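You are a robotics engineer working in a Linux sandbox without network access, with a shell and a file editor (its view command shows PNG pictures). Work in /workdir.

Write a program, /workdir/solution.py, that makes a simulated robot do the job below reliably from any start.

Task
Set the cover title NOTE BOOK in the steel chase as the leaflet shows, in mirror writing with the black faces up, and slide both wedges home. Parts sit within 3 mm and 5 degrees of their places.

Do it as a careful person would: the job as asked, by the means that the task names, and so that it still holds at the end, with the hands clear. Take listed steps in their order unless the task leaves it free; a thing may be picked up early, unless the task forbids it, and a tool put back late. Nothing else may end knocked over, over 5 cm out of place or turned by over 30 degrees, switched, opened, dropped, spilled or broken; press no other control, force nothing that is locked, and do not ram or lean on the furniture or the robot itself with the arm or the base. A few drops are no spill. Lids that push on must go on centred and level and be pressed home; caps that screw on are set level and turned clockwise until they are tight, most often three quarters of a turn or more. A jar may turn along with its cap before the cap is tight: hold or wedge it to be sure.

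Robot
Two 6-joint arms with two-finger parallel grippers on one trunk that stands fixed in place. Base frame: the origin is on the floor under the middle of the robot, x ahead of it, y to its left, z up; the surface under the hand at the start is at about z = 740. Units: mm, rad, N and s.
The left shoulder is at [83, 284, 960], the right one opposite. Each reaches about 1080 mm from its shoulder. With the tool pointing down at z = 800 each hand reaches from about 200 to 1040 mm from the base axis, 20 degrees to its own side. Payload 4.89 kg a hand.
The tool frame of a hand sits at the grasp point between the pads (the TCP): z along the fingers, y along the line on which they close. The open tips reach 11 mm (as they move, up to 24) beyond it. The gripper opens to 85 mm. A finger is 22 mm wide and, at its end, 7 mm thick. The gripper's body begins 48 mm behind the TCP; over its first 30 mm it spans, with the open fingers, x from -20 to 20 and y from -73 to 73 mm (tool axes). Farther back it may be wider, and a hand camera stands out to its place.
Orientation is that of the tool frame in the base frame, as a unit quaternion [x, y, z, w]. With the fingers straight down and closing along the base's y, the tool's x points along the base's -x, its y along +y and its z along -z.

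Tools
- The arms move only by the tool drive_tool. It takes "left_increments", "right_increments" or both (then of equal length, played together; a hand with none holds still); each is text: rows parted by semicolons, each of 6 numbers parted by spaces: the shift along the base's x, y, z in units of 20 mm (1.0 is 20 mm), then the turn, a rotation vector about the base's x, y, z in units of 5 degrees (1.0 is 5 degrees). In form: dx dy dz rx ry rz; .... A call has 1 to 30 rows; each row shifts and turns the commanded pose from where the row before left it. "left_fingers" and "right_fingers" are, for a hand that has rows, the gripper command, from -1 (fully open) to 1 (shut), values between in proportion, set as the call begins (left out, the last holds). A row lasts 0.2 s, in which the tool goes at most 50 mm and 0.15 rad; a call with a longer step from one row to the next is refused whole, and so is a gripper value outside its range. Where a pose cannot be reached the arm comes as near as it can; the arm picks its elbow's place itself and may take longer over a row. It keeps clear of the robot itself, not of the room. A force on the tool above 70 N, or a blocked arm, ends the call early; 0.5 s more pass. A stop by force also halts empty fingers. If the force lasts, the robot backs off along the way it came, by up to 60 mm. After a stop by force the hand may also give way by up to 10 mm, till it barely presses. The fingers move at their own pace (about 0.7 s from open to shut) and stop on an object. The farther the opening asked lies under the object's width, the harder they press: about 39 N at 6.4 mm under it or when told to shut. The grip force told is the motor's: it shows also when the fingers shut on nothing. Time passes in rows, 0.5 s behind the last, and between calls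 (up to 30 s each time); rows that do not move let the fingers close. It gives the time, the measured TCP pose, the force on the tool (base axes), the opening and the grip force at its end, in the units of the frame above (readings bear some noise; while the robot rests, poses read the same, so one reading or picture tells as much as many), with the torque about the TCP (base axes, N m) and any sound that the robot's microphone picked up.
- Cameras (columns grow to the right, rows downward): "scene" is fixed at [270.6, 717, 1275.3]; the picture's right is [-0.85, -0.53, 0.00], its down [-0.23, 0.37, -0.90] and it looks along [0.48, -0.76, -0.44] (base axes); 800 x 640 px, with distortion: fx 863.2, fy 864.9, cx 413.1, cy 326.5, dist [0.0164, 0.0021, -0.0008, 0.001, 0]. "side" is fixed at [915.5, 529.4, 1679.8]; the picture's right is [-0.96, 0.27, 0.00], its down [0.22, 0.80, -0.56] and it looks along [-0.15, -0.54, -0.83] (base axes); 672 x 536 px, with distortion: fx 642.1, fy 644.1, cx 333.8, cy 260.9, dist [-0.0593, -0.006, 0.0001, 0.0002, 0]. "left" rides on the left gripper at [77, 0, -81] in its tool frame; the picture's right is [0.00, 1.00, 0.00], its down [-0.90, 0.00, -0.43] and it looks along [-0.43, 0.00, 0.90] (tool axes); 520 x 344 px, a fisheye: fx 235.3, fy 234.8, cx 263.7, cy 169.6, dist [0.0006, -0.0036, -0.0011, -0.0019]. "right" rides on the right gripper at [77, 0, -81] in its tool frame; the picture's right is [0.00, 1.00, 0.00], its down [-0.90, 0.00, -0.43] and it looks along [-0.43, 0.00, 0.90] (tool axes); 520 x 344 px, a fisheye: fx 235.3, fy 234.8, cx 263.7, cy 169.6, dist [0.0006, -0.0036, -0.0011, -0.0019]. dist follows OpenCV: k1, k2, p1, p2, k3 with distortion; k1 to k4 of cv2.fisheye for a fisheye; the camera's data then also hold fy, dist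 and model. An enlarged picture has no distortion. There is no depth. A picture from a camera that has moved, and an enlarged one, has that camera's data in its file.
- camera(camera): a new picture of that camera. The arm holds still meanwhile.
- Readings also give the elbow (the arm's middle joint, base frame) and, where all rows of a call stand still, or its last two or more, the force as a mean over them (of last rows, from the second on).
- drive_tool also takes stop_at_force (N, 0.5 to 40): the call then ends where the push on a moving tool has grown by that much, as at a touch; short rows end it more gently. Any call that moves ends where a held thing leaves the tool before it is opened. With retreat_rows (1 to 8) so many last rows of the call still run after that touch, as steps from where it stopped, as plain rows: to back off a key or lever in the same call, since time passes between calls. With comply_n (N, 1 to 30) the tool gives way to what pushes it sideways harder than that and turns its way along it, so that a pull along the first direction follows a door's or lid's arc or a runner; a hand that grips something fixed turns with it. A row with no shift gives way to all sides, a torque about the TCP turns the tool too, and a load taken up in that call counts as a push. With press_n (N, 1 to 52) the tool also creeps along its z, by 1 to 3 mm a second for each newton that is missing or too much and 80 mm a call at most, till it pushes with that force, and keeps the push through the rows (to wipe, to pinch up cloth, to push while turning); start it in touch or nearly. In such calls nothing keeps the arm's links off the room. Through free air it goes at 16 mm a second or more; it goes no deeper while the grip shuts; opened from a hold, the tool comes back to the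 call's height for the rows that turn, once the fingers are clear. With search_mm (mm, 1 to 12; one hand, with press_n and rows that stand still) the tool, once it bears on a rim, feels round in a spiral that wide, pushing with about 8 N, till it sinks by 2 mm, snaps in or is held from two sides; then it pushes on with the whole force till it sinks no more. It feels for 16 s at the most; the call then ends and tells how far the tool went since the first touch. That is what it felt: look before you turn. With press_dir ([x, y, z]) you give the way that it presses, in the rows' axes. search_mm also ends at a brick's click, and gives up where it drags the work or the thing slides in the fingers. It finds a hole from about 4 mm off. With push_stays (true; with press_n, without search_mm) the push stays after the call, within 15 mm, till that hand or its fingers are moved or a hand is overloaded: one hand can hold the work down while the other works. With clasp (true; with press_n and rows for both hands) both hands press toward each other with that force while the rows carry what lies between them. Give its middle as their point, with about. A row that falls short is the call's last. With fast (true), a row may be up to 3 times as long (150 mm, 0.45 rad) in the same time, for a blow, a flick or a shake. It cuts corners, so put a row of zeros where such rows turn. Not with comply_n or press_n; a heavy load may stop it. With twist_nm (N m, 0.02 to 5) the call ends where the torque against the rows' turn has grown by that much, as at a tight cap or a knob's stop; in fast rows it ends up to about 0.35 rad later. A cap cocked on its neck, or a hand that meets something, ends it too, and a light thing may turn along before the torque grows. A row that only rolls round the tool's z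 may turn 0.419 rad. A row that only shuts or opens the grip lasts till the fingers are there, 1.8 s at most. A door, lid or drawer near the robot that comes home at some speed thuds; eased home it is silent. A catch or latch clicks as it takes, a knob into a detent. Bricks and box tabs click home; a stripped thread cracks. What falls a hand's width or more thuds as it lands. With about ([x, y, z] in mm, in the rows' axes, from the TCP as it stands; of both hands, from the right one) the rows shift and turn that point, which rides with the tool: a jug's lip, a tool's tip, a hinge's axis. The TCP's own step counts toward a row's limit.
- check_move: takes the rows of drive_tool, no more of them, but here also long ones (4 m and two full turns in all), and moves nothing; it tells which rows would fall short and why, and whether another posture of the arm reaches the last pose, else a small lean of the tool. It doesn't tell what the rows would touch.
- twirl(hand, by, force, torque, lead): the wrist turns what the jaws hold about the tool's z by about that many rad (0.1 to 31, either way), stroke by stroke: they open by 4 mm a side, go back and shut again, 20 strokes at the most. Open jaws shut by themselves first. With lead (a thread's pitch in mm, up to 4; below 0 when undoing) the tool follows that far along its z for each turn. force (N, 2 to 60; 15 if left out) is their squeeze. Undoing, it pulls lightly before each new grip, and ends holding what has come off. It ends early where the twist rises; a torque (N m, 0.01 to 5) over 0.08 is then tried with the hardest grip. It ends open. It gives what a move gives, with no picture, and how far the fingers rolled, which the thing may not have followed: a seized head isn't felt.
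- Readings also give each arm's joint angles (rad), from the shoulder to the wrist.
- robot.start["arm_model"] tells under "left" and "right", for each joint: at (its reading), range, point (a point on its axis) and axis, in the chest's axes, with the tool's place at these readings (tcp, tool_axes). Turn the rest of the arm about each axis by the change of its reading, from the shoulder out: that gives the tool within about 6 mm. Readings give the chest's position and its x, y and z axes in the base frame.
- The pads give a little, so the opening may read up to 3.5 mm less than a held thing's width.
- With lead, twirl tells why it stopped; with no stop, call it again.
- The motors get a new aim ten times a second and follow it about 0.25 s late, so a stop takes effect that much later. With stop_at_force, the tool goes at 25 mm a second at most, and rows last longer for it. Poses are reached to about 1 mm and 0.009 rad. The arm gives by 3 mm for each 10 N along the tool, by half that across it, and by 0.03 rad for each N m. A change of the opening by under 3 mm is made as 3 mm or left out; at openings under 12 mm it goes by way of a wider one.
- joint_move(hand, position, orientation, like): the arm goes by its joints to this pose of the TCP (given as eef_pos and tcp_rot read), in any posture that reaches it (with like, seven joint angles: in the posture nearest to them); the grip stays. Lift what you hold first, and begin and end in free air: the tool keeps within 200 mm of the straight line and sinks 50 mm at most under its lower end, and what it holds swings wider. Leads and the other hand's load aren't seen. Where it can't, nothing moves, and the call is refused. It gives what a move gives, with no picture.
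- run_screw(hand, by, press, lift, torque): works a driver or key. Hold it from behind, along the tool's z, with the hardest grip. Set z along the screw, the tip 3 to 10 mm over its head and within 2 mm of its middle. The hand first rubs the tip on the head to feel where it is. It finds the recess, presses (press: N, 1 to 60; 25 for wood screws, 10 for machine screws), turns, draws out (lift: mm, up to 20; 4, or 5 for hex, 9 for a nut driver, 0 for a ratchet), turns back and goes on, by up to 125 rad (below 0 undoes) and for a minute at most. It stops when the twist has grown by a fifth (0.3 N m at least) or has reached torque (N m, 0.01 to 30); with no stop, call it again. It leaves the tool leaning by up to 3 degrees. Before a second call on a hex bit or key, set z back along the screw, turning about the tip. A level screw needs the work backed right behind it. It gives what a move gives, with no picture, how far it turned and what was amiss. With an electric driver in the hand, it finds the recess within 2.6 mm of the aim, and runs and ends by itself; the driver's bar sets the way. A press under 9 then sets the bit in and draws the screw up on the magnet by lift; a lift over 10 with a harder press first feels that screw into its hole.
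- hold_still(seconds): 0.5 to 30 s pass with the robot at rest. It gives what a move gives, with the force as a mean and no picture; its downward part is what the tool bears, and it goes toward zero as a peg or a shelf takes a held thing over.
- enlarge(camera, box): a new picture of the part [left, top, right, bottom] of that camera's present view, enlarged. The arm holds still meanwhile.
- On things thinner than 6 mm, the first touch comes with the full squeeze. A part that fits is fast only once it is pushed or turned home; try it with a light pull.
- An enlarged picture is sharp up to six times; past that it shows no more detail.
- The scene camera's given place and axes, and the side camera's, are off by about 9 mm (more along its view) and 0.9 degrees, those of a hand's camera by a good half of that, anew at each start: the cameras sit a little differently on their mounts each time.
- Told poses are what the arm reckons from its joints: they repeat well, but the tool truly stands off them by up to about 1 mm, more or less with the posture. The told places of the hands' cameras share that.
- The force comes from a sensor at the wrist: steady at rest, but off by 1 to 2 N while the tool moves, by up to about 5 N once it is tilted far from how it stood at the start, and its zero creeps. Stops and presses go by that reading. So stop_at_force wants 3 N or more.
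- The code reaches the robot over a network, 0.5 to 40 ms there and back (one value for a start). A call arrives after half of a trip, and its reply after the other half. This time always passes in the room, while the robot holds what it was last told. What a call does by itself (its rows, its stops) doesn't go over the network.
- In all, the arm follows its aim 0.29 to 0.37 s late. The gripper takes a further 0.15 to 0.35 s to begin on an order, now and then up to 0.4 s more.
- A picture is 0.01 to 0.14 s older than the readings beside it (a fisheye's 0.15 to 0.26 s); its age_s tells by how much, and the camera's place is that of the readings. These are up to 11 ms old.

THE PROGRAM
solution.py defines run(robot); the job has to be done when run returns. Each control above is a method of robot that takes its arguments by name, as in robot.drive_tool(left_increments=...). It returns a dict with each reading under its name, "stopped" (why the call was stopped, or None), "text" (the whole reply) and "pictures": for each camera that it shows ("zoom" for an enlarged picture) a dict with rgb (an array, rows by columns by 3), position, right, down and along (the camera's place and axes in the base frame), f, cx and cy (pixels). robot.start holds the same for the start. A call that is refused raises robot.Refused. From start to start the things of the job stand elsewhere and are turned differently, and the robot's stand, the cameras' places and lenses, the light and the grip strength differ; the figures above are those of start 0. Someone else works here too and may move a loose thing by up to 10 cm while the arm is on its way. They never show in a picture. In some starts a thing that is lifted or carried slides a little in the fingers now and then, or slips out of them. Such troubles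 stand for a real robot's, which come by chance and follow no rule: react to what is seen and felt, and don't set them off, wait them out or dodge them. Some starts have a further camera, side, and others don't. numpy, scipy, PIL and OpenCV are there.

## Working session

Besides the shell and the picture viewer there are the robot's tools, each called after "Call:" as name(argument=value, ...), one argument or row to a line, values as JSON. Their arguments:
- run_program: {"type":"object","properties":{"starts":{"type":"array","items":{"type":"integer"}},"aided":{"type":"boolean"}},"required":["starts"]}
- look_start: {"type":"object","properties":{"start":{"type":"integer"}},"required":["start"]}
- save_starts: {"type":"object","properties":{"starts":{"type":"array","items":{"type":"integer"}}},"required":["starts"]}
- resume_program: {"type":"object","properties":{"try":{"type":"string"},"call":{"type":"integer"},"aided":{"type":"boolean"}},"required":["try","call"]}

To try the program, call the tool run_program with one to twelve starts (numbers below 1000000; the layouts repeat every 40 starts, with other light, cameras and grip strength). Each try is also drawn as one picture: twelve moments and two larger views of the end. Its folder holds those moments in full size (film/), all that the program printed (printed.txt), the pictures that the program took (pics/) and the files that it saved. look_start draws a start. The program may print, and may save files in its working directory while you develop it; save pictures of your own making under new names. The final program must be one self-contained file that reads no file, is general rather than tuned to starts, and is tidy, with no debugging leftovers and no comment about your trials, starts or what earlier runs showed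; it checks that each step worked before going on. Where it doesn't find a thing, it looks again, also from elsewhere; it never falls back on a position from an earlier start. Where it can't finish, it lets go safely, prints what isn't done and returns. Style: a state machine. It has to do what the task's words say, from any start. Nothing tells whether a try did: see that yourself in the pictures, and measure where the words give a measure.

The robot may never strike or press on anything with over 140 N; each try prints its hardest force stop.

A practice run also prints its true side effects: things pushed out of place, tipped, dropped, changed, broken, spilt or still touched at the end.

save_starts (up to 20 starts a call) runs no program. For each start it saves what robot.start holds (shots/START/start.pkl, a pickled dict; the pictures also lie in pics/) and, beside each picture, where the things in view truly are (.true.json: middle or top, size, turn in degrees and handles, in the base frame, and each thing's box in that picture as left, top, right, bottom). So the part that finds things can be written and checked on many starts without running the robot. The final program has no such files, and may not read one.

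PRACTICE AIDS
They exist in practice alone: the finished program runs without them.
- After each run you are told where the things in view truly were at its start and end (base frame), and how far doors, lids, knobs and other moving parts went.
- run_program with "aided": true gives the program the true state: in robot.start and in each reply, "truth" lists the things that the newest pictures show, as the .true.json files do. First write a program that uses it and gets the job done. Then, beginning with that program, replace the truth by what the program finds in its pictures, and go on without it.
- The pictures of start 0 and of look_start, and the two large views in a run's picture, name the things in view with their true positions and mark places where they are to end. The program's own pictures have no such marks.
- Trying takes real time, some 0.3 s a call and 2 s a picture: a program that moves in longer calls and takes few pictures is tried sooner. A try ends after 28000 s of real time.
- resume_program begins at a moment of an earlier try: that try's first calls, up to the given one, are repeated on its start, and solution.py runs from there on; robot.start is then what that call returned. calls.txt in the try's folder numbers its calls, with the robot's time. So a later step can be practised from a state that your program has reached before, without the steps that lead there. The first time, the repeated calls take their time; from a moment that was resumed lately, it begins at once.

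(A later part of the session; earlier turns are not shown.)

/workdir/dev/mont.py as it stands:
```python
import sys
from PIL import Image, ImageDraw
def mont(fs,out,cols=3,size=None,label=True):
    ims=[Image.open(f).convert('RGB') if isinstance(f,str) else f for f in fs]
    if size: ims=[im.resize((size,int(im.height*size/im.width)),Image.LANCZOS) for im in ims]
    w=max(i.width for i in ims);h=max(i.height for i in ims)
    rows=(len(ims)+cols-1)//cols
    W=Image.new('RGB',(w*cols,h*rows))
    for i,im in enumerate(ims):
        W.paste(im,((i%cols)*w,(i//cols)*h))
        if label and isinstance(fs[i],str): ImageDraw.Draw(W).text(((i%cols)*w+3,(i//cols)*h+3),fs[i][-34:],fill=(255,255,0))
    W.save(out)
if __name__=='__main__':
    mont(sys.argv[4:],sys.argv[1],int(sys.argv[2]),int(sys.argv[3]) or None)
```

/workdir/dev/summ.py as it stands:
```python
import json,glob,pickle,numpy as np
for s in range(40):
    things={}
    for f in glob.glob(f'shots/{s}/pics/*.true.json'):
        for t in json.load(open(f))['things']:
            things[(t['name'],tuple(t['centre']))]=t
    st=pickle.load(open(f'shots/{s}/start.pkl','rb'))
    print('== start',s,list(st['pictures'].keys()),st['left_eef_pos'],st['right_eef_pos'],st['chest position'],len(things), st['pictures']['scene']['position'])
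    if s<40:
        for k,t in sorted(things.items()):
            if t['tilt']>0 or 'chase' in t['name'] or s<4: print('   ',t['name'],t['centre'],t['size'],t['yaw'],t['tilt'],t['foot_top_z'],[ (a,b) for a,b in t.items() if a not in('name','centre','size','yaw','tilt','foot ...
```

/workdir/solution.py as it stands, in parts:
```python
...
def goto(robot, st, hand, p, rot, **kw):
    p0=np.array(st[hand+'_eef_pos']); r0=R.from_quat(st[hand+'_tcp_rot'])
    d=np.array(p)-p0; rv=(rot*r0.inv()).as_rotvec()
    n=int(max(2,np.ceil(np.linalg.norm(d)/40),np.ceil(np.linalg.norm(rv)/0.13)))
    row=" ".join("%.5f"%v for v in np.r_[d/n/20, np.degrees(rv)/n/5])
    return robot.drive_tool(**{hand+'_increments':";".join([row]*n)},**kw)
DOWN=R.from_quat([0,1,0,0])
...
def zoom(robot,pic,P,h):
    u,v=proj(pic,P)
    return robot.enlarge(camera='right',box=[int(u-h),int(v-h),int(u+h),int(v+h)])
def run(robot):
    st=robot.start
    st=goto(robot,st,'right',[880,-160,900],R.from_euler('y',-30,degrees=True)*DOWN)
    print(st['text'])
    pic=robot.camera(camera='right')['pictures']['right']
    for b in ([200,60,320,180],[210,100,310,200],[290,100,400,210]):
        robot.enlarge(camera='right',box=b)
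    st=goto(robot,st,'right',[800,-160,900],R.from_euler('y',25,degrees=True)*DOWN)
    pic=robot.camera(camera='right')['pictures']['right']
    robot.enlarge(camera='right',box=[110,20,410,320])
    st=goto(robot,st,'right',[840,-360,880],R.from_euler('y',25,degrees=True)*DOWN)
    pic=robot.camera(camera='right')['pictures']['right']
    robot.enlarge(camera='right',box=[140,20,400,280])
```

View /workdir/dev/m.png

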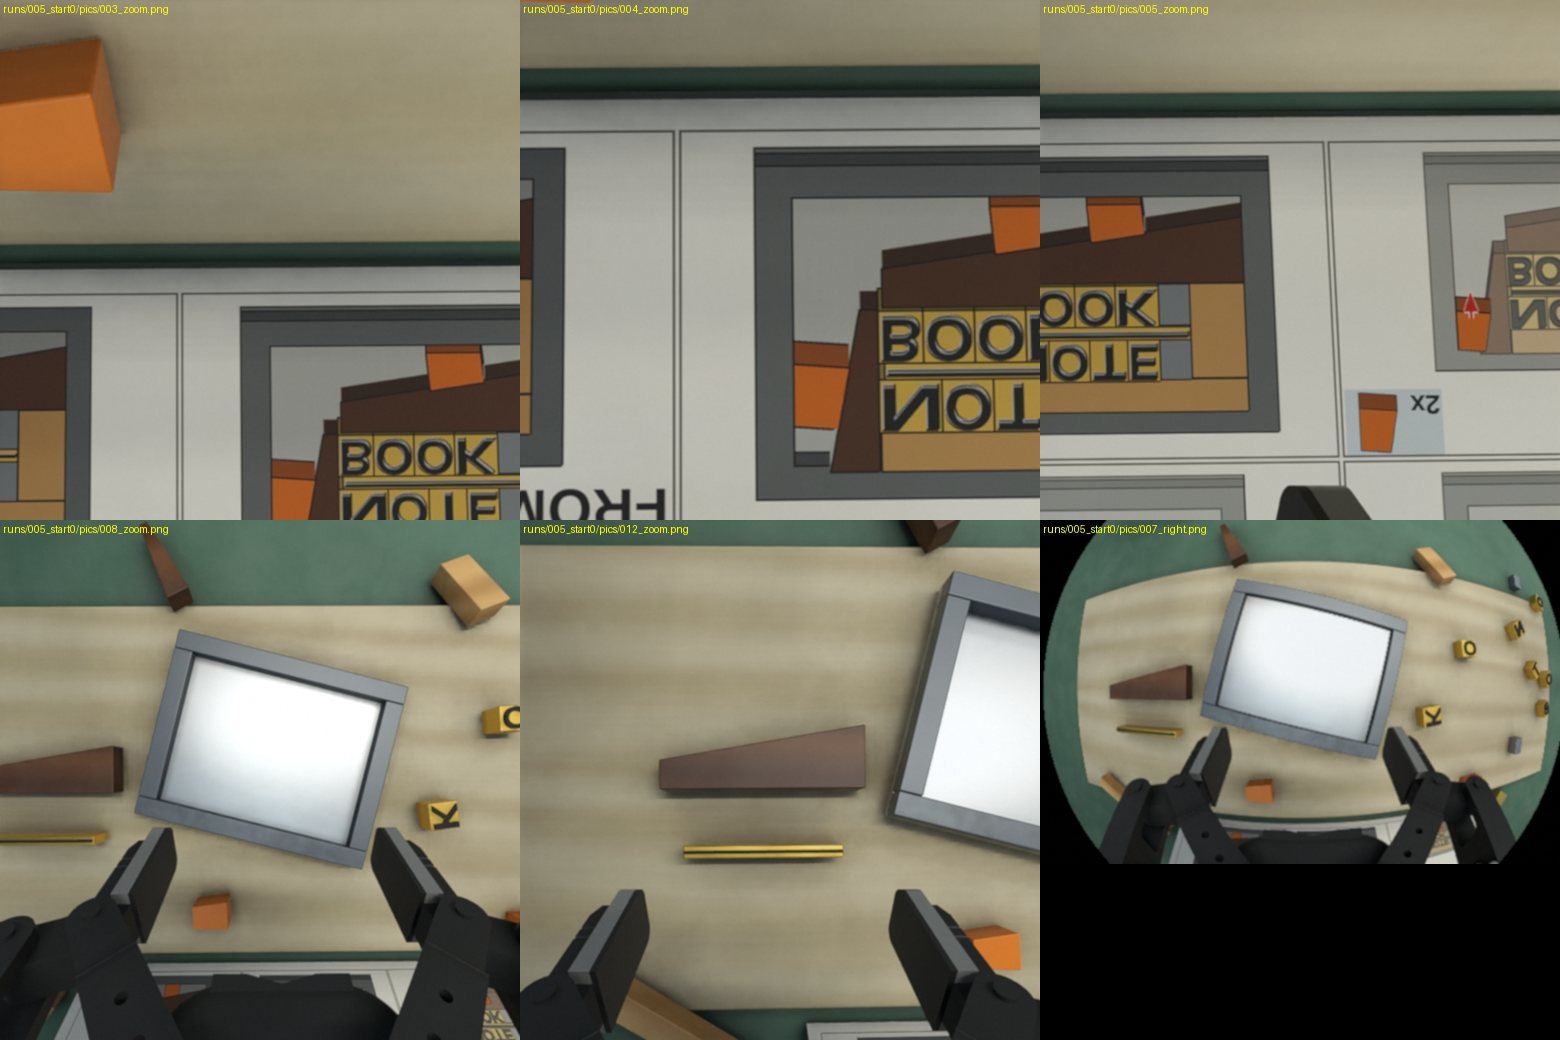

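```bash
cd /workdir; python3 - <<'EOF'
s=open('solution.py').read()
s=s[:s.index('def run')]+'''def run(robot):
    st=robot.start
    st=goto(robot,st,'right',[885,-240,880],R.from_euler('y',-32,degrees=True)*DOWN)
    pic=robot.camera(camera='right')['pictures']['right']
    for b in ([190,80,340,230],[210,100,320,210]):
        robot.enlarge(camera='right',box=b)
    st=goto(robot,st,'right',[885,-130,880],R.from_euler('y',-32,degrees=True)*DOWN)
    pic=robot.camera(camera='right')['pictures']['right']
    for b in ([190,80,340,230],):
        robot.enlarge(camera='right',box=b)
    st=goto(robot,st,'right',[880,-215,860],R.from_euler('y',25,degrees=True)*DOWN)
    pic=robot.camera(camera='right')['pictures']['right']
    zoom(robot,pic,[885,-215,770],50)
    st=goto(robot,st,'right',[880,-215,920],R.from_euler('y',25,degrees=True)*DOWN)
'''
open('solution.py','w').write(s)
EOF
python3 dev/mont.py dev/m1.png 4 448 $(for i in $(seq 0 15); do echo shots/$i/pics/000_side.png; done)
python3 dev/mont.py dev/m2.png 4 448 $(for i in $(seq 16 39); do echo shots/$i/pics/000_side.png; done)
```

```text
(no output)
```

Call:
run_program(
  starts=[0],
)

```text
start 0: the program ran to its end; ended at 7 s after 11 calls; force stops 0; side effects: none; picture: runs/006_start0/film.png
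truly, at the start (base frame, mm): steel chase middle [745.0, -159.0, 761.0], turned 76.0 degrees; long beech bar middle [942.0, -414.0, 759.0], turned -126.0 degrees; short beech block middle [602.0, 18.0, 759.0], turned 113.0 degrees; lead spacer middle [582.0, 215.0, 749.0], turned 80.0 degrees; brass letter e middle [954.0, 164.0, 749.0], turned -64.0 degrees; brass letter t middle [740.0, 212.0, 764.0], turned 137.0 degrees; brass letter o middle [754.0, 262.0, 764.0], turned 32.0 degrees; brass letter n middle [679.0, 168.0, 764.0], turned 118.0 degrees; lead spacer middle [859.0, 170.0, 761.0], turned -90.0 degrees; brass letter k middle [802.0, -12.0, 764.0], turned 8.0 degrees; brass letter o middle [719.0, 48.0, 764.0], turned -177.0 degrees; brass letter o middle [615.0, 263.0, 764.0], turned -25.0 degrees; brass letter b middle [805.0, 252.0, 764.0], turned 117.0 degrees; brass line rule middle [821.0, -360.0, 764.0], turned -90.0 degrees; short tapered stick middle [579.0, -257.0, 755.0], turned -60.0 degrees; long tapered stick middle [760.0, -360.0, 761.0], turned -90.0 degrees
truly, at the end (base frame, mm): steel chase middle [745.0, -159.0, 761.0], turned 76.0 degrees; long beech bar middle [942.0, -414.0, 759.0], turned -126.0 degrees; short beech block middle [602.0, 18.0, 759.0], turned 113.0 degrees; lead spacer middle [582.0, 215.0, 749.0], turned 80.0 degrees; brass letter e middle [954.0, 164.0, 749.0], turned -64.0 degrees; brass letter t middle [740.0, 212.0, 764.0], turned 137.0 degrees; brass letter o middle [754.0, 262.0, 764.0], turned 32.0 degrees; brass letter n middle [679.0, 168.0, 764.0], turned 118.0 degrees; lead spacer middle [859.0, 170.0, 761.0], turned -90.0 degrees; brass letter k middle [802.0, -12.0, 764.0], turned 8.0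 degrees; brass letter o middle [719.0, 48.0, 764.0], turned -177.0 degrees; brass letter o middle [615.0, 263.0, 764.0], turned -25.0 degrees; brass letter b middle [805.0, 252.0, 764.0], turned 117.0 degrees; brass line rule middle [821.0, -360.0, 764.0], turned -90.0 degrees; short tapered stick middle [579.0, -257.0, 755.0], turned -60.0 degrees; long tapered stick middle [760.0, -360.0, 761.0], turned -90.0 degrees
```

View /workdir/dev/m1.png

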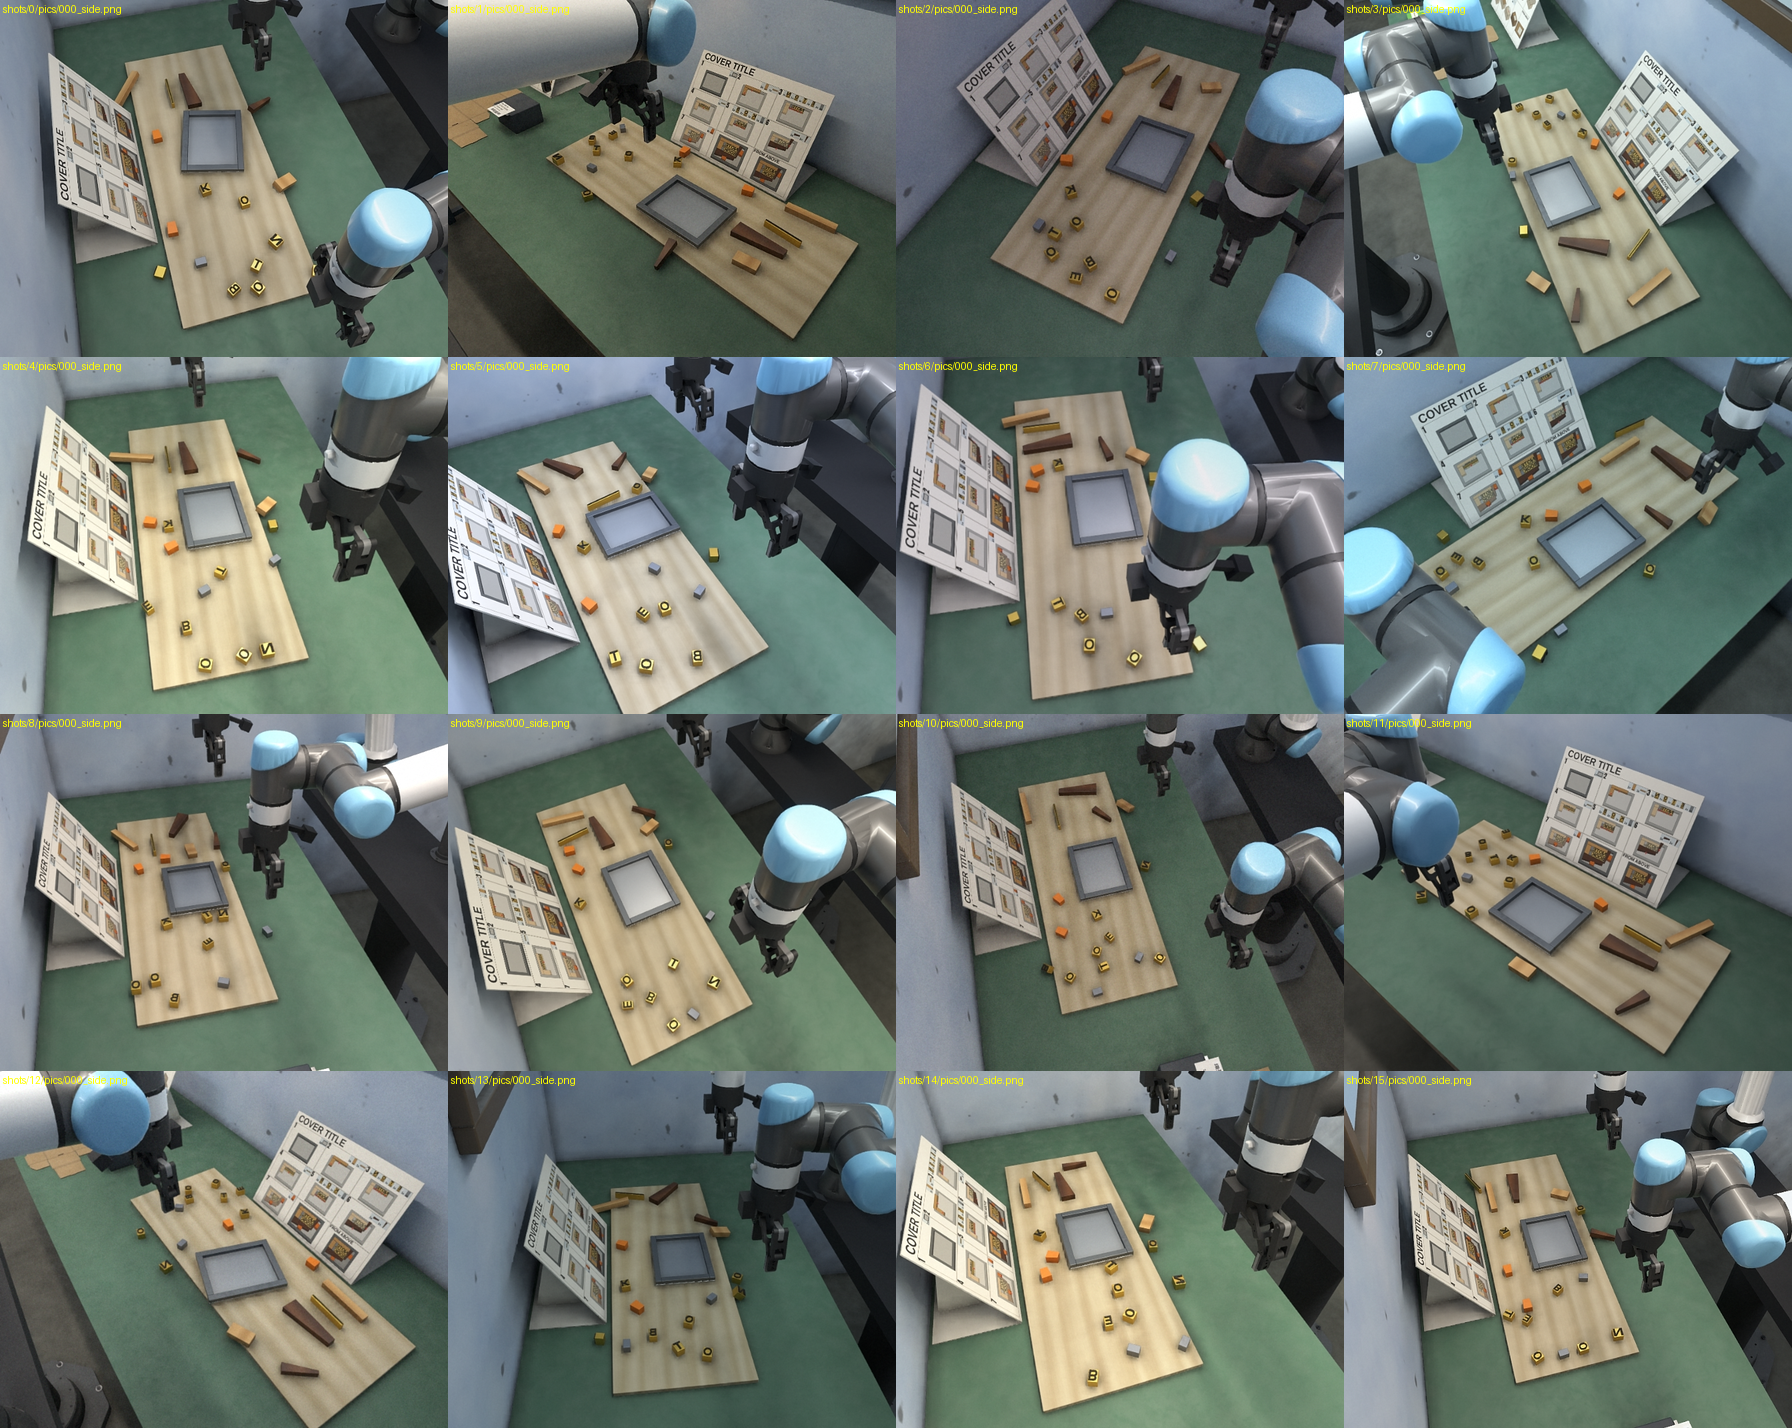

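```bash
cd /workdir; python3 dev/mont.py dev/m.png 2 780 runs/006_start0/pics/*zoom.png; cat runs/006_start0/pics/*zoom.json; cat runs/006_start0/calls.txt
```

```text
{"position": [776.5, -240.5, 908.6], "right": [-0.0026, 1.0, -0.0], "down": [0.5425, 0.0014, 0.84], "along": [0.84, 0.0021, -0.5425], "f": 746.7, "cx": 255.0, "cy": 313.6, "age_s": 0.195}{"position": [776.5, -240.5, 908.6], "right": [-0.0025, 1.0, 0.0001], "down": [0.5424, 0.0014, 0.8401], "along": [0.8401, 0.0021, -0.5424], "f": 1058.1, "cx": 253.3, "cy": 331.1, "age_s": 0.205}{"position": [777.7, -129.6, 908.5], "right": [-0.001, 1.0, -0.0071], "down": [0.5366, 0.0066, 0.8438], "along": [0.8438, -0.003, -0.5366], "f": 746.7, "cx": 255.0, "cy": 313.6, "age_s": 0.177}{"position": [826.1, -200.1, 961.8], "right": [-0.0024, 1.0, 0.0022], "down": [0.9813, 0.002, 0.1925], "along": [0.1925, 0.0026, -0.9813], "f": 1153.8, "cx": 359.7, "cy": 130.0, "age_s": 0.175}1 2.3 s drive_tool
2 2.3 s camera
3 2.3 s enlarge
4 2.3 s enlarge
5 3.5 s drive_tool
6 3.6 s camera
7 3.6 s enlarge
8 5.8 s drive_tool
9 5.8 s camera
10 5.8 s enlarge
11 6.7 s drive_tool
```

View /workdir/dev/m.png

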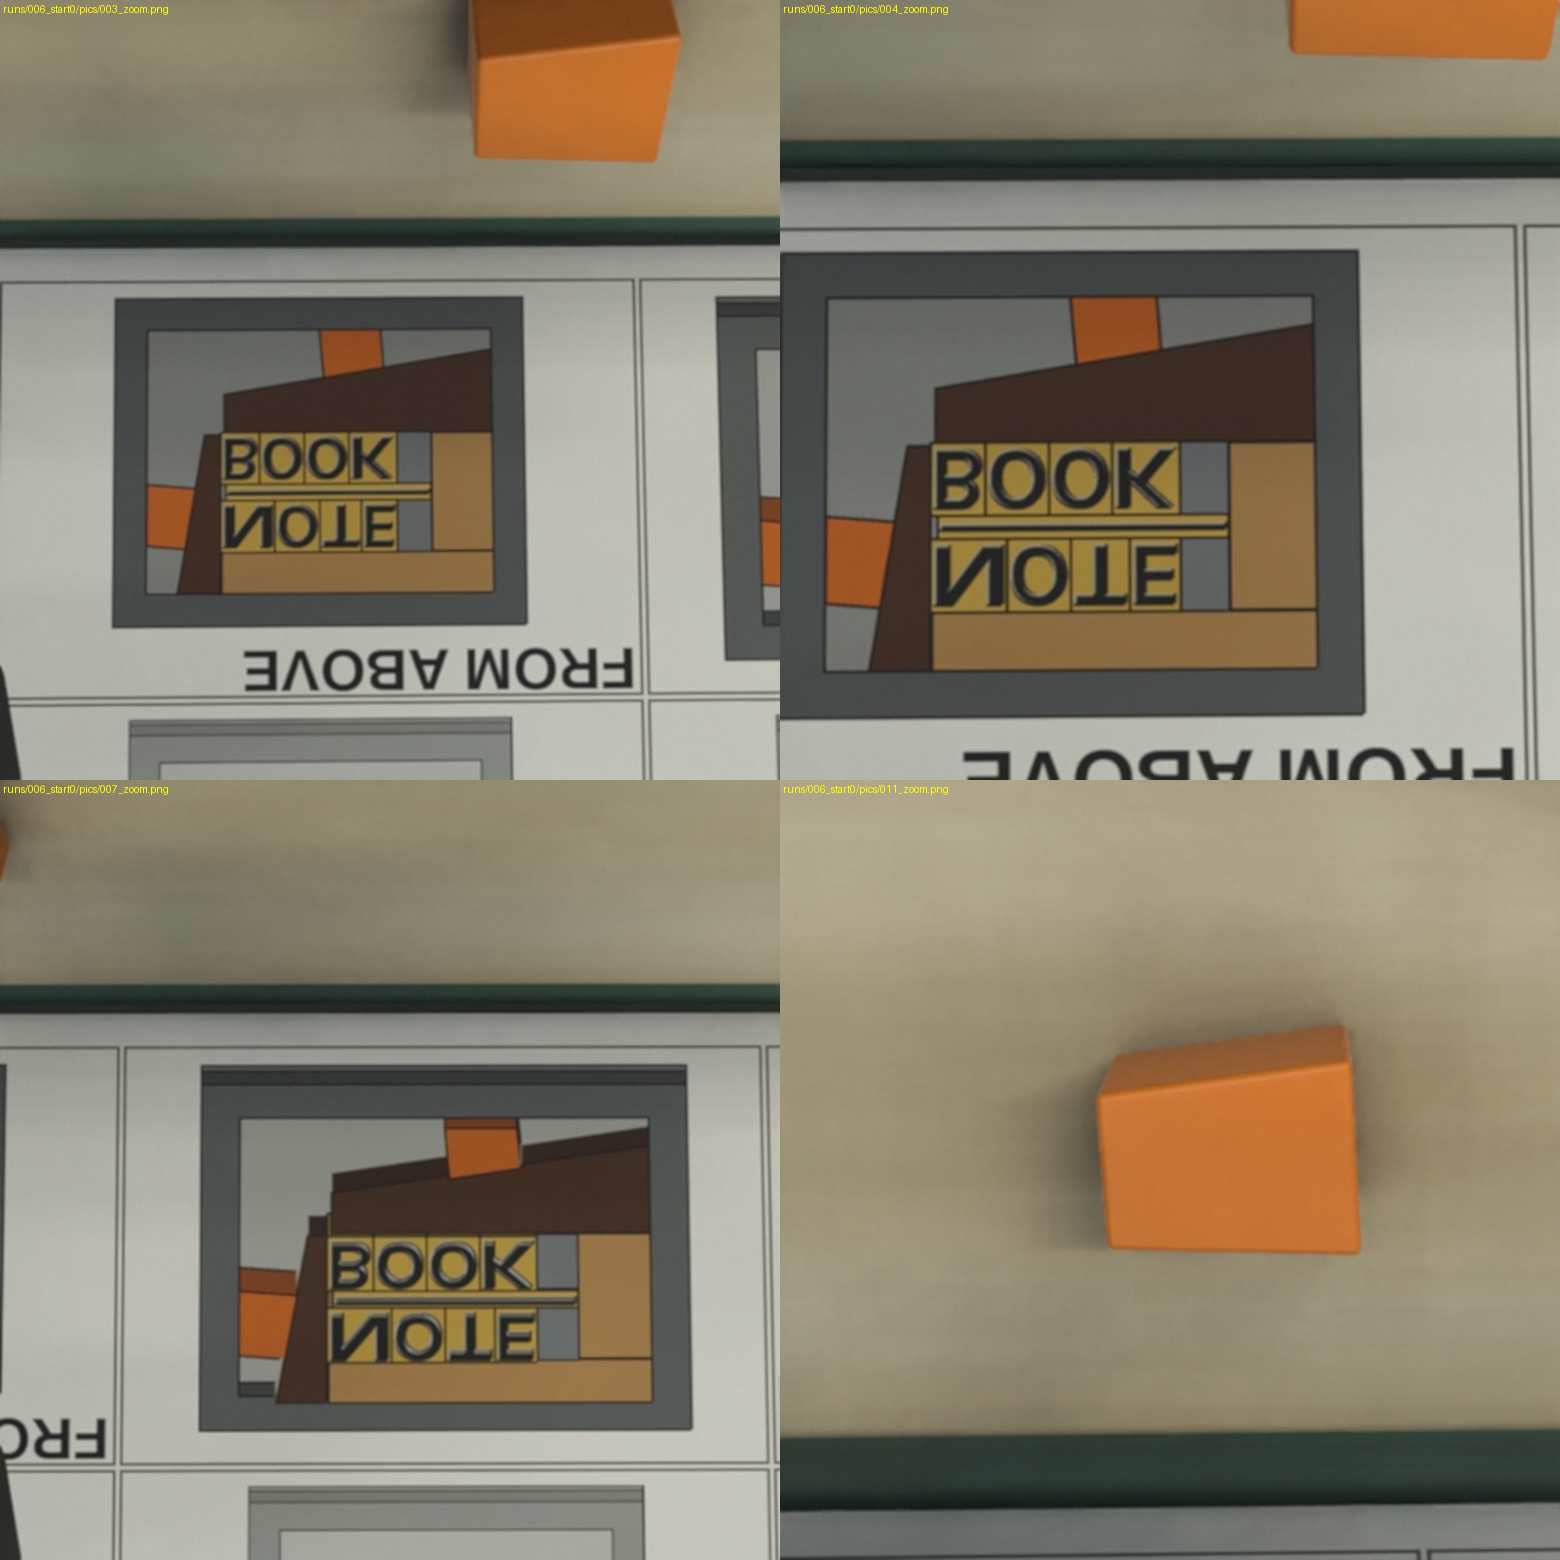

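```bash
cd /workdir; cat > dev/rect.py <<'EOF'
import cv2,numpy as np
im=cv2.imread('runs/006_start0/pics/003_zoom.png')
s=520/780
src=np.float32([[528,624],[112,628],[115,298.5],[523,296.5]])*s
K=7
dst=np.float32([[0,0],[202,0],[202,162],[0,162]])*K+30
H=cv2.getPerspectiveTransform(src-0.5,dst)
o=cv2.warpPerspective(im,H,(202*K+60,162*K+60),flags=cv2.INTER_CUBIC)
o=np.clip(o.astype(float)*1.5,0,255).astype(np.uint8)
g=cv2.cvtColor(o,cv2.COLOR_BGR2GRAY).astype(float)
def mins(p,name):
    from scipy.signal import find_peaks
    pk,_=find_peaks(-p,prominence=6)
    print(name,np.round((pk-30)/K-16,1))
for y in (26,40,60,85,100,120,141):
    mins(g[30+y*K-3:30+y*K+4].mean(0),'row %d'%(y-16))
for x in (20,30,55,80,100,140,155,180):
    mins(g[:,30+x*K-3:30+x*K+4].mean(1),'col %d'%(x-16))
for x in range(0,171,10):
    cv2.line(o,(30+(x+16)*K,30+12*K),(30+(x+16)*K,30+16*K),(0,255,255),1); cv2.putText(o,str(x),(20+(x+16)*K,30+10*K),0,0.5,(0,255,255))
for y in range(0,131,10):
    cv2.line(o,(30+12*K,30+(y+16)*K),(30+16*K,30+(y+16)*K),(0,255,255),1); cv2.putText(o,str(y),(30+6*K,35+(y+16)*K),0,0.5,(0,255,255))
cv2.imwrite('dev/m.png',o)
EOF
python3 dev/rect.py
```

```text
row 10 [-1.500e+01 -1.000e-01  1.339e+02  1.520e+02  1.701e+02  1.847e+02]
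row 24 [-1.470e+01 -1.000e-01  3.030e+01  4.700e+01  6.130e+01  7.640e+01
  8.510e+01  9.340e+01  1.119e+02  1.300e+02  1.343e+02  1.497e+02
  1.697e+02  1.849e+02]
row 44 [-1.490e+01 -1.000e-01  3.060e+01  4.700e+01  6.490e+01  7.300e+01
  8.510e+01  9.340e+01  1.071e+02  1.271e+02  1.463e+02  1.700e+02
  1.850e+02]
row 69 [-1.500e+01 -1.000e-01  3.040e+01  4.700e+01  5.710e+01  6.700e+01
  7.100e+01  7.440e+01  8.830e+01  9.300e+01  9.640e+01  1.101e+02
  1.151e+02  1.179e+02  1.300e+02  1.344e+02  1.701e+02  1.846e+02
  1.850e+02]
row 84 [-14.9   0.7 131.1 170.1 184.7]
row 104 [-15.    0.7  88.  170.3 184.9]
row 125 [-1.470e+01 -1.000e-01  5.470e+01  8.460e+01  1.701e+02  1.850e+02]
col 4 [-15.3  -0.9  20.   79.  118.1 130.4 145. ]
col 14 [-15.3  -0.9  20.   79.  116.6 130.1 145.1]
col 39 [-15.6  -0.7  20.   44.9  48.7  53.6  79.3 112.3 130.1 144.7]
col 64 [-15.4  -0.6  19.9  22.4  45.1  48.7  53.3  66.   79.4 108.1 130.1 144.9]
col 84 [-15.3  -0.6  19.7  22.4  45.3  48.9  53.3  57.4  73.7  79.4 105.1 117.9
 130.1 144.9]
col 124 [-15.4  -0.6  19.7  28.4  45.4  48.7  53.4  57.   65.1  74.   79.7  98.6
 130.3 145. ]
col 139 [-15.3   0.4  77.1 130.3 145. ]
col 164 [-15.1  -0.3  23.   52.9 130.3 144.7 145. ]
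```

View /workdir/dev/m.png

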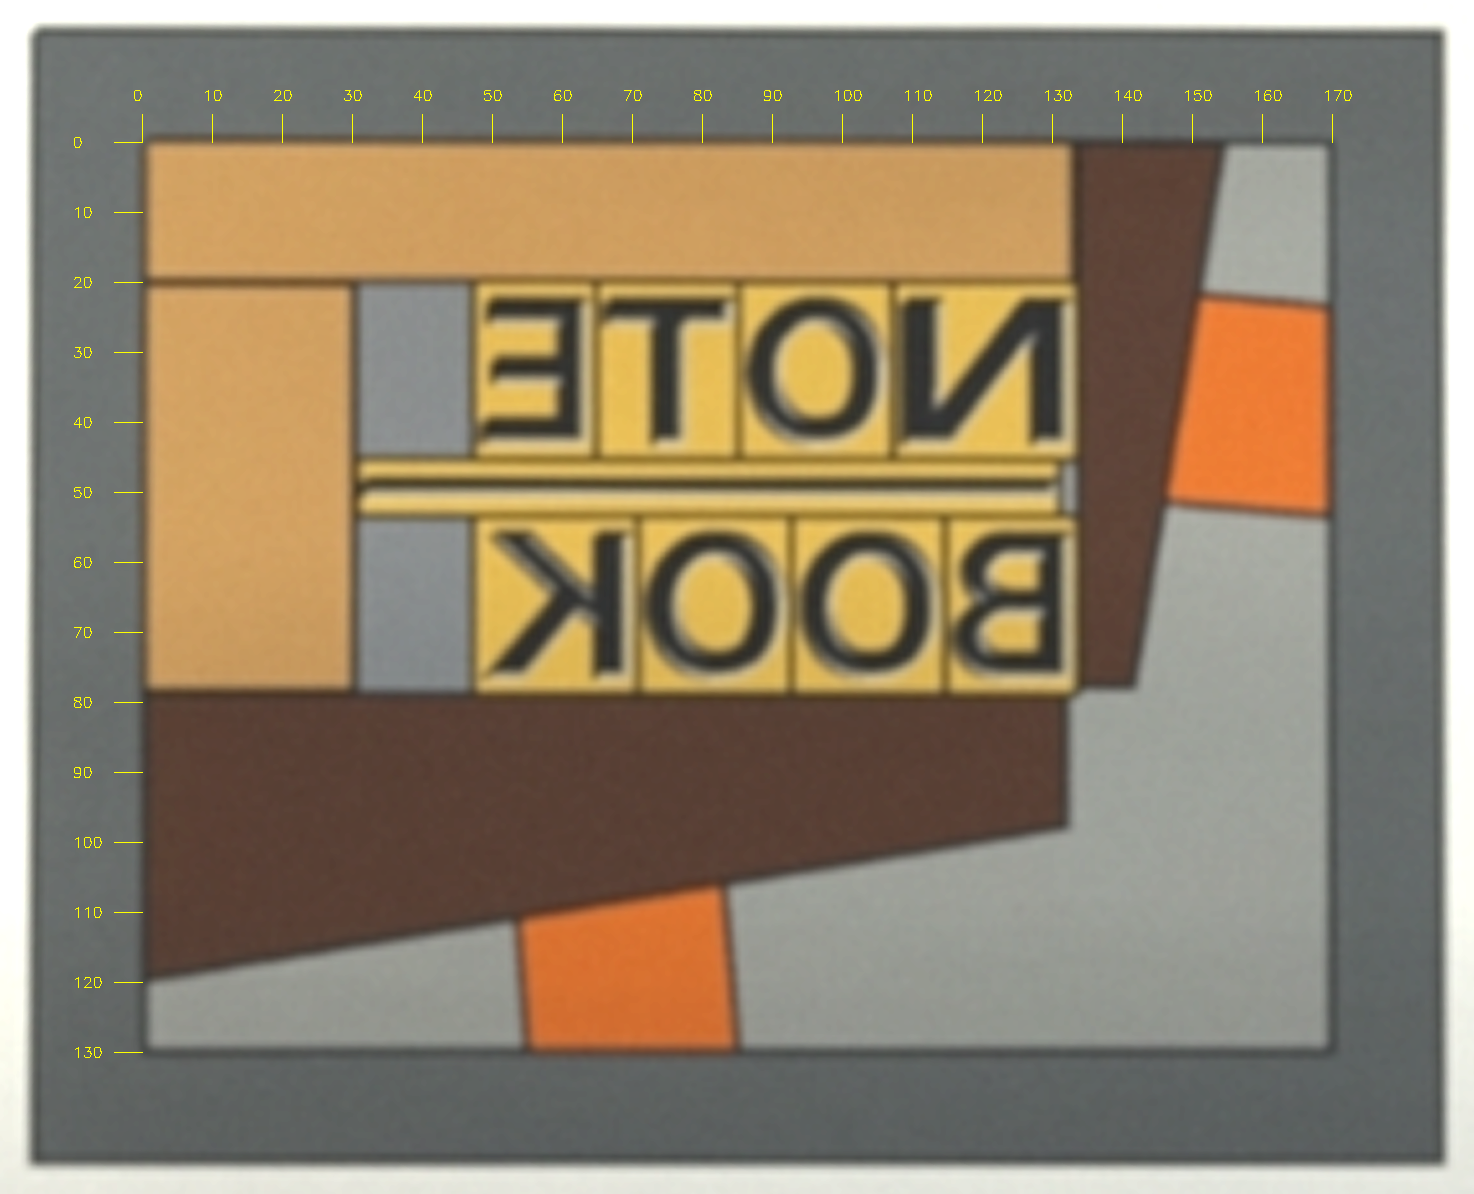

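```bash
cd /workdir
cat > dev/base.py <<'EOF'
import numpy as np, pickle
from scipy.spatial.transform import Rotation as R
DOWN=R.from_quat([0,1,0,0])
def RZ(a): return R.from_euler('z',a,degrees=True)
def RY(a): return R.from_euler('y',a,degrees=True)
def RX(a): return R.from_euler('x',a,degrees=True)
class B:
    def __init__(s,robot):
        s.r=robot; s.st=robot.start; s.log=[]
    def pos(s,h): return np.array(s.st[h+'_eef_pos'])
    def rot(s,h): return R.from_quat(s.st[h+'_tcp_rot'])
    def go(s,h,p,rot=None,step=45,fingers=None,**kw):
        p0=s.pos(h); r0=s.rot(h)
        d=np.array(p,float)-p0; rv=(rot*r0.inv()).as_rotvec() if rot is not None else np.zeros(3)
        n=int(min(30,max(1,np.ceil(np.linalg.norm(d)/step),np.ceil(np.linalg.norm(rv)/0.14))))
        row=" ".join("%.5f"%v for v in np.r_[d/n/20, np.degrees(rv)/n/5])
        if fingers is not None: kw[h+'_fingers']=fingers
        s.st=s.r.drive_tool(**{h+'_increments':";".join([row]*n)},**kw)
        return s.st
    def grip(s,h,f):
        s.st=s.r.drive_tool(**{h+'_increments':"0 0 0 0 0 0",h+'_fingers':f}); return s.st
    def show(s,h,tag=''):
        t=s.st
        print(tag,'t',t['time'],t[h+'_eef_pos'],t[h+'_tcp_rot'],'F',t[h+'_wrist_force'],'op',t[h+'_opening'],t[h+'_finger_force'],t['stopped'])
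    def zoom(s,cam,box,tag=''):
        r=s.r.enlarge(camera=cam,box=[int(round(b)) for b in box])
        p=dict(r['pictures']['zoom']); p['cam']=cam; p['tag']=tag; p['box']=box; p['truth']=r.get('truth')
        if cam in('left','right'):
            p['tcp']=s.pos(cam); p['quat']=s.st[cam+'_tcp_rot']; p['opening']=s.st[cam+'_opening']
        s.log.append(p); return p
    def save(s,name='log.pkl'):
        pickle.dump(s.log,open(name,'wb'))
def pin(pic,P):
    d=np.array(P)-pic['position']; x,y,z=d@pic['right'],d@pic['down'],d@pic['along']
    return np.array([pic['cx']+pic['f']*x/z, pic['cy']+pic['f']*y/z])
EOF
cat > dev/exp1.py <<'EOF'
def run(robot):
    b=B(robot); sc=robot.start['pictures']['scene']
    h='right'
    b.go('left',[600,480,1050],DOWN)
    for p in ([700,-100,900],[700,-100,900],[700,-100,900],[701,-100,900],[701,-100,900],[701.5,-100.5,900]):
        b.go(h,p,DOWN); b.show(h,str(p))
    for i in range(3):
        b.st=robot.drive_tool(right_increments="0 0 0 0 0 0"); b.show(h,'still')
    # finger pictures from the scene camera
    b.go(h,[700,0,900],RZ(32)*DOWN)
    b.go(h,[700,0,900],RZ(-58)*DOWN)
    c=pin(sc,[700,0,950])
    for f in (-1,0.3,1):
        b.grip(h,f); b.show(h,'grip %s'%f)
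        b.zoom('scene',[c[0]-150,c[1]-120,c[0]+150,c[1]+120],'fy')
        b.zoom('right',[110,40,410,340],'fh')
    b.go(h,[700,0,900],RZ(32)*DOWN)
    b.zoom('scene',[c[0]-150,c[1]-120,c[0]+150,c[1]+120],'fx')
    b.zoom('right',[60,0,460,210],'wide')
    for f in (0.8,0.6,0.4,0.2,0,-0.3,-0.6):
        b.grip(h,f); b.show(h,'grip %s'%f)
    # touch the board at several openings
    for f in (1,0.4,0,-1):
        b.go(h,[690,-400,800],DOWN,fingers=f); b.grip(h,f)
        b.go(h,[690,-400,755],DOWN,step=2,stop_at_force=4); b.show(h,'board %s'%f)
        b.go(h,[690,-400,800],DOWN)
    b.grip(h,1)
    b.go(h,[690,-400,840],DOWN)
    b.go(h,[745,-159,840],DOWN); b.go(h,[745,-159,795],DOWN)
    b.go(h,[745,-159,765],DOWN,step=2,stop_at_force=4); b.show(h,'floor')
    print(b.st['text'])
    z=b.pos(h)[2]+4
    b.go(h,[745,-159,z],DOWN); b.show(h)
    b.go(h,[790,-159,z],DOWN); b.show(h)
    for F in (3,5,8,12,18):
        b.go(h,b.pos(h)+[15,0,0],step=1,stop_at_force=F); b.show(h,'push %s'%F)
        if not b.st['stopped']: break
        b.go(h,b.pos(h)-[4,0,0]); b.show(h,'  back')
    b.go(h,b.pos(h)-[10,0,0]);b.go(h,b.pos(h)+[0,0,80])
    b.save()
EOF
cat dev/base.py dev/exp1.py > solution.py
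```

```text
(no output)
```

Call:
run_program(
  starts=[0],
  aided=true,
)

```text
start 0: the program ran to its end; ended at 88 s after 66 calls; force stops 0; side effects: none; picture: runs/007_start0/film.png
truly, at the start (base frame, mm): steel chase middle [745.0, -159.0, 761.0], turned 76.0 degrees; long beech bar middle [942.0, -414.0, 759.0], turned -126.0 degrees; short beech block middle [602.0, 18.0, 759.0], turned 113.0 degrees; lead spacer middle [582.0, 215.0, 749.0], turned 80.0 degrees; brass letter e middle [954.0, 164.0, 749.0], turned -64.0 degrees; brass letter t middle [740.0, 212.0, 764.0], turned 137.0 degrees; brass letter o middle [754.0, 262.0, 764.0], turned 32.0 degrees; brass letter n middle [679.0, 168.0, 764.0], turned 118.0 degrees; lead spacer middle [859.0, 170.0, 761.0], turned -90.0 degrees; brass letter k middle [802.0, -12.0, 764.0], turned 8.0 degrees; brass letter o middle [719.0, 48.0, 764.0], turned -177.0 degrees; brass letter o middle [615.0, 263.0, 764.0], turned -25.0 degrees; brass letter b middle [805.0, 252.0, 764.0], turned 117.0 degrees; brass line rule middle [821.0, -360.0, 764.0], turned -90.0 degrees; short tapered stick middle [579.0, -257.0, 755.0], turned -60.0 degrees; long tapered stick middle [760.0, -360.0, 761.0], turned -90.0 degrees
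truly, at the end (base frame, mm): steel chase middle [746.0, -159.0, 761.0], turned 76.0 degrees; long beech bar middle [942.0, -414.0, 759.0], turned -126.0 degrees; short beech block middle [602.0, 18.0, 759.0], turned 113.0 degrees; lead spacer middle [582.0, 215.0, 749.0], turned 80.0 degrees; brass letter e middle [954.0, 164.0, 749.0], turned -64.0 degrees; brass letter t middle [740.0, 212.0, 764.0], turned 137.0 degrees; brass letter o middle [754.0, 262.0, 764.0], turned 32.0 degrees; brass letter n middle [679.0, 168.0, 764.0], turned 118.0 degrees; lead spacer middle [859.0, 170.0, 761.0], turned -90.0 degrees; brass letter k middle [802.0, -12.0, 764.0], turned 8.0 degrees; brass letter o middle [719.0, 48.0, 764.0], turned -177.0 degrees; brass letter o middle [615.0, 263.0, 764.0], turned -25.0 degrees; brass letter b middle [805.0, 252.0, 764.0], turned 117.0 degrees; brass line rule middle [821.0, -360.0, 764.0], turned -90.0 degrees; short tapered stick middle [579.0, -257.0, 755.0], turned -60.0 degrees; long tapered stick middle [761.0, -360.0, 761.0], turned -90.0 degrees
, 0.4]
right_torque: [0.02, 0.06, -0.01]
right_opening: 0.0
right_finger_force: 29.4
right_joint angles: [0.182, 0.799, 0.0, 1.405, 2.204, 1.574, 0.18]
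right_elbow: [359.0, -358.1, 1256.0]
right joints allow a turn about the tool's z of: [2.793, -3.142]
chest position: [0.1, -0.0, 960.0]
chest axes: [[1.0, 0.0, 0.0], [0.0, 1.0, 0.0], [0.0, 0.0, 1.0]]
stopped in row 9 (right hand): the force on the tool changed by as much as was asked; the commanded pose now lies on the row's line, as far along as the tool got
 t 69.0 [745.1, -159.2, 786.3] [-0.002, 1.0, 0.002, -0.002] F [-0.1, -0.5, -0.2] op 0.0 29.2 None
 t 69.9 [790.1, -159.0, 785.4] [-0.001, 1.0, 0.0, -0.001] F [-0.1, -1.0, -0.6] op 0.0 30.2 None
push 3 t 72.8 [799.1, -158.7, 785.7] [-0.001, 1.0, 0.0, 0.001] F [-0.8, -1.0, -0.3] op 0.0 30.4 stopped in row 12 (right hand): the force on the tool changed by as much as was asked; the commanded pose now lies on the row's line, as far along as the tool got
  back t 73.7 [795.1, -158.9, 785.6] [-0.001, 1.0, 0.0, 0.001] F [1.4, -0.6, -0.7] op 0.0 29.5 None
push 5 t 75.6 [799.0, -159.0, 786.3] [-0.001, 1.0, 0.0, 0.001] F [-0.2, -0.7, -0.2] op 0.0 30.1 stopped in row 7 (right hand): the force on the tool changed by as much as was asked; the commanded pose now lies on the row's line, as far along as the tool got
  back t 76.4 [795.2, -158.9, 786.2] [-0.001, 1.0, 0.0, 0.001] F [0.6, -0.1, -0.1] op 0.0 30.1 None
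push 8 t 78.4 [798.8, -159.1, 785.8] [-0.001, 1.0, 0.0, 0.001] F [-1.2, -1.4, -0.6] op 0.0 30.2 stopped in row 8 (right hand): the force on the tool changed by as much as was asked; the commanded pose now lies on the row's line, as far along as the tool got
  back t 79.2 [795.3, -159.0, 785.9] [-0.001, 1.0, 0.0, 0.001] F [0.7, -0.9, -0.2] op 0.0 29.9 None
push 12 t 81.7 [799.3, -158.8, 786.2] [0.0, 1.0, 0.002, -0.002] F [-0.9, -1.4, 0.3] op 0.0 29.9 stopped in row 9 (right hand): the force on the tool changed by as much as was asked; the commanded pose now lies on the row's line, as far along as the tool got
  back t 82.5 [795.4, -158.8, 786.3] [0.0, 1.0, 0.002, -0.001] F [0.4, -0.5, 0.2] op 0.0 29.2 None
push 18 t 85.3 [800.2, -158.7, 785.5] [0.002, 1.0, 0.0, -0.004] F [-0.4, -0.5, 0.1] op 0.0 28.9 stopped in row 11 (right hand): the force on the tool changed by as much as was asked; the commanded pose now lies on the row's line, as far along as the tool got
  back t 86.1 [795.8, -158.5, 786.0] [0.001, 1.0, 0.002, 0.001] F [0.7, -0.6, 0.0] op 0.0 29.9 None
```

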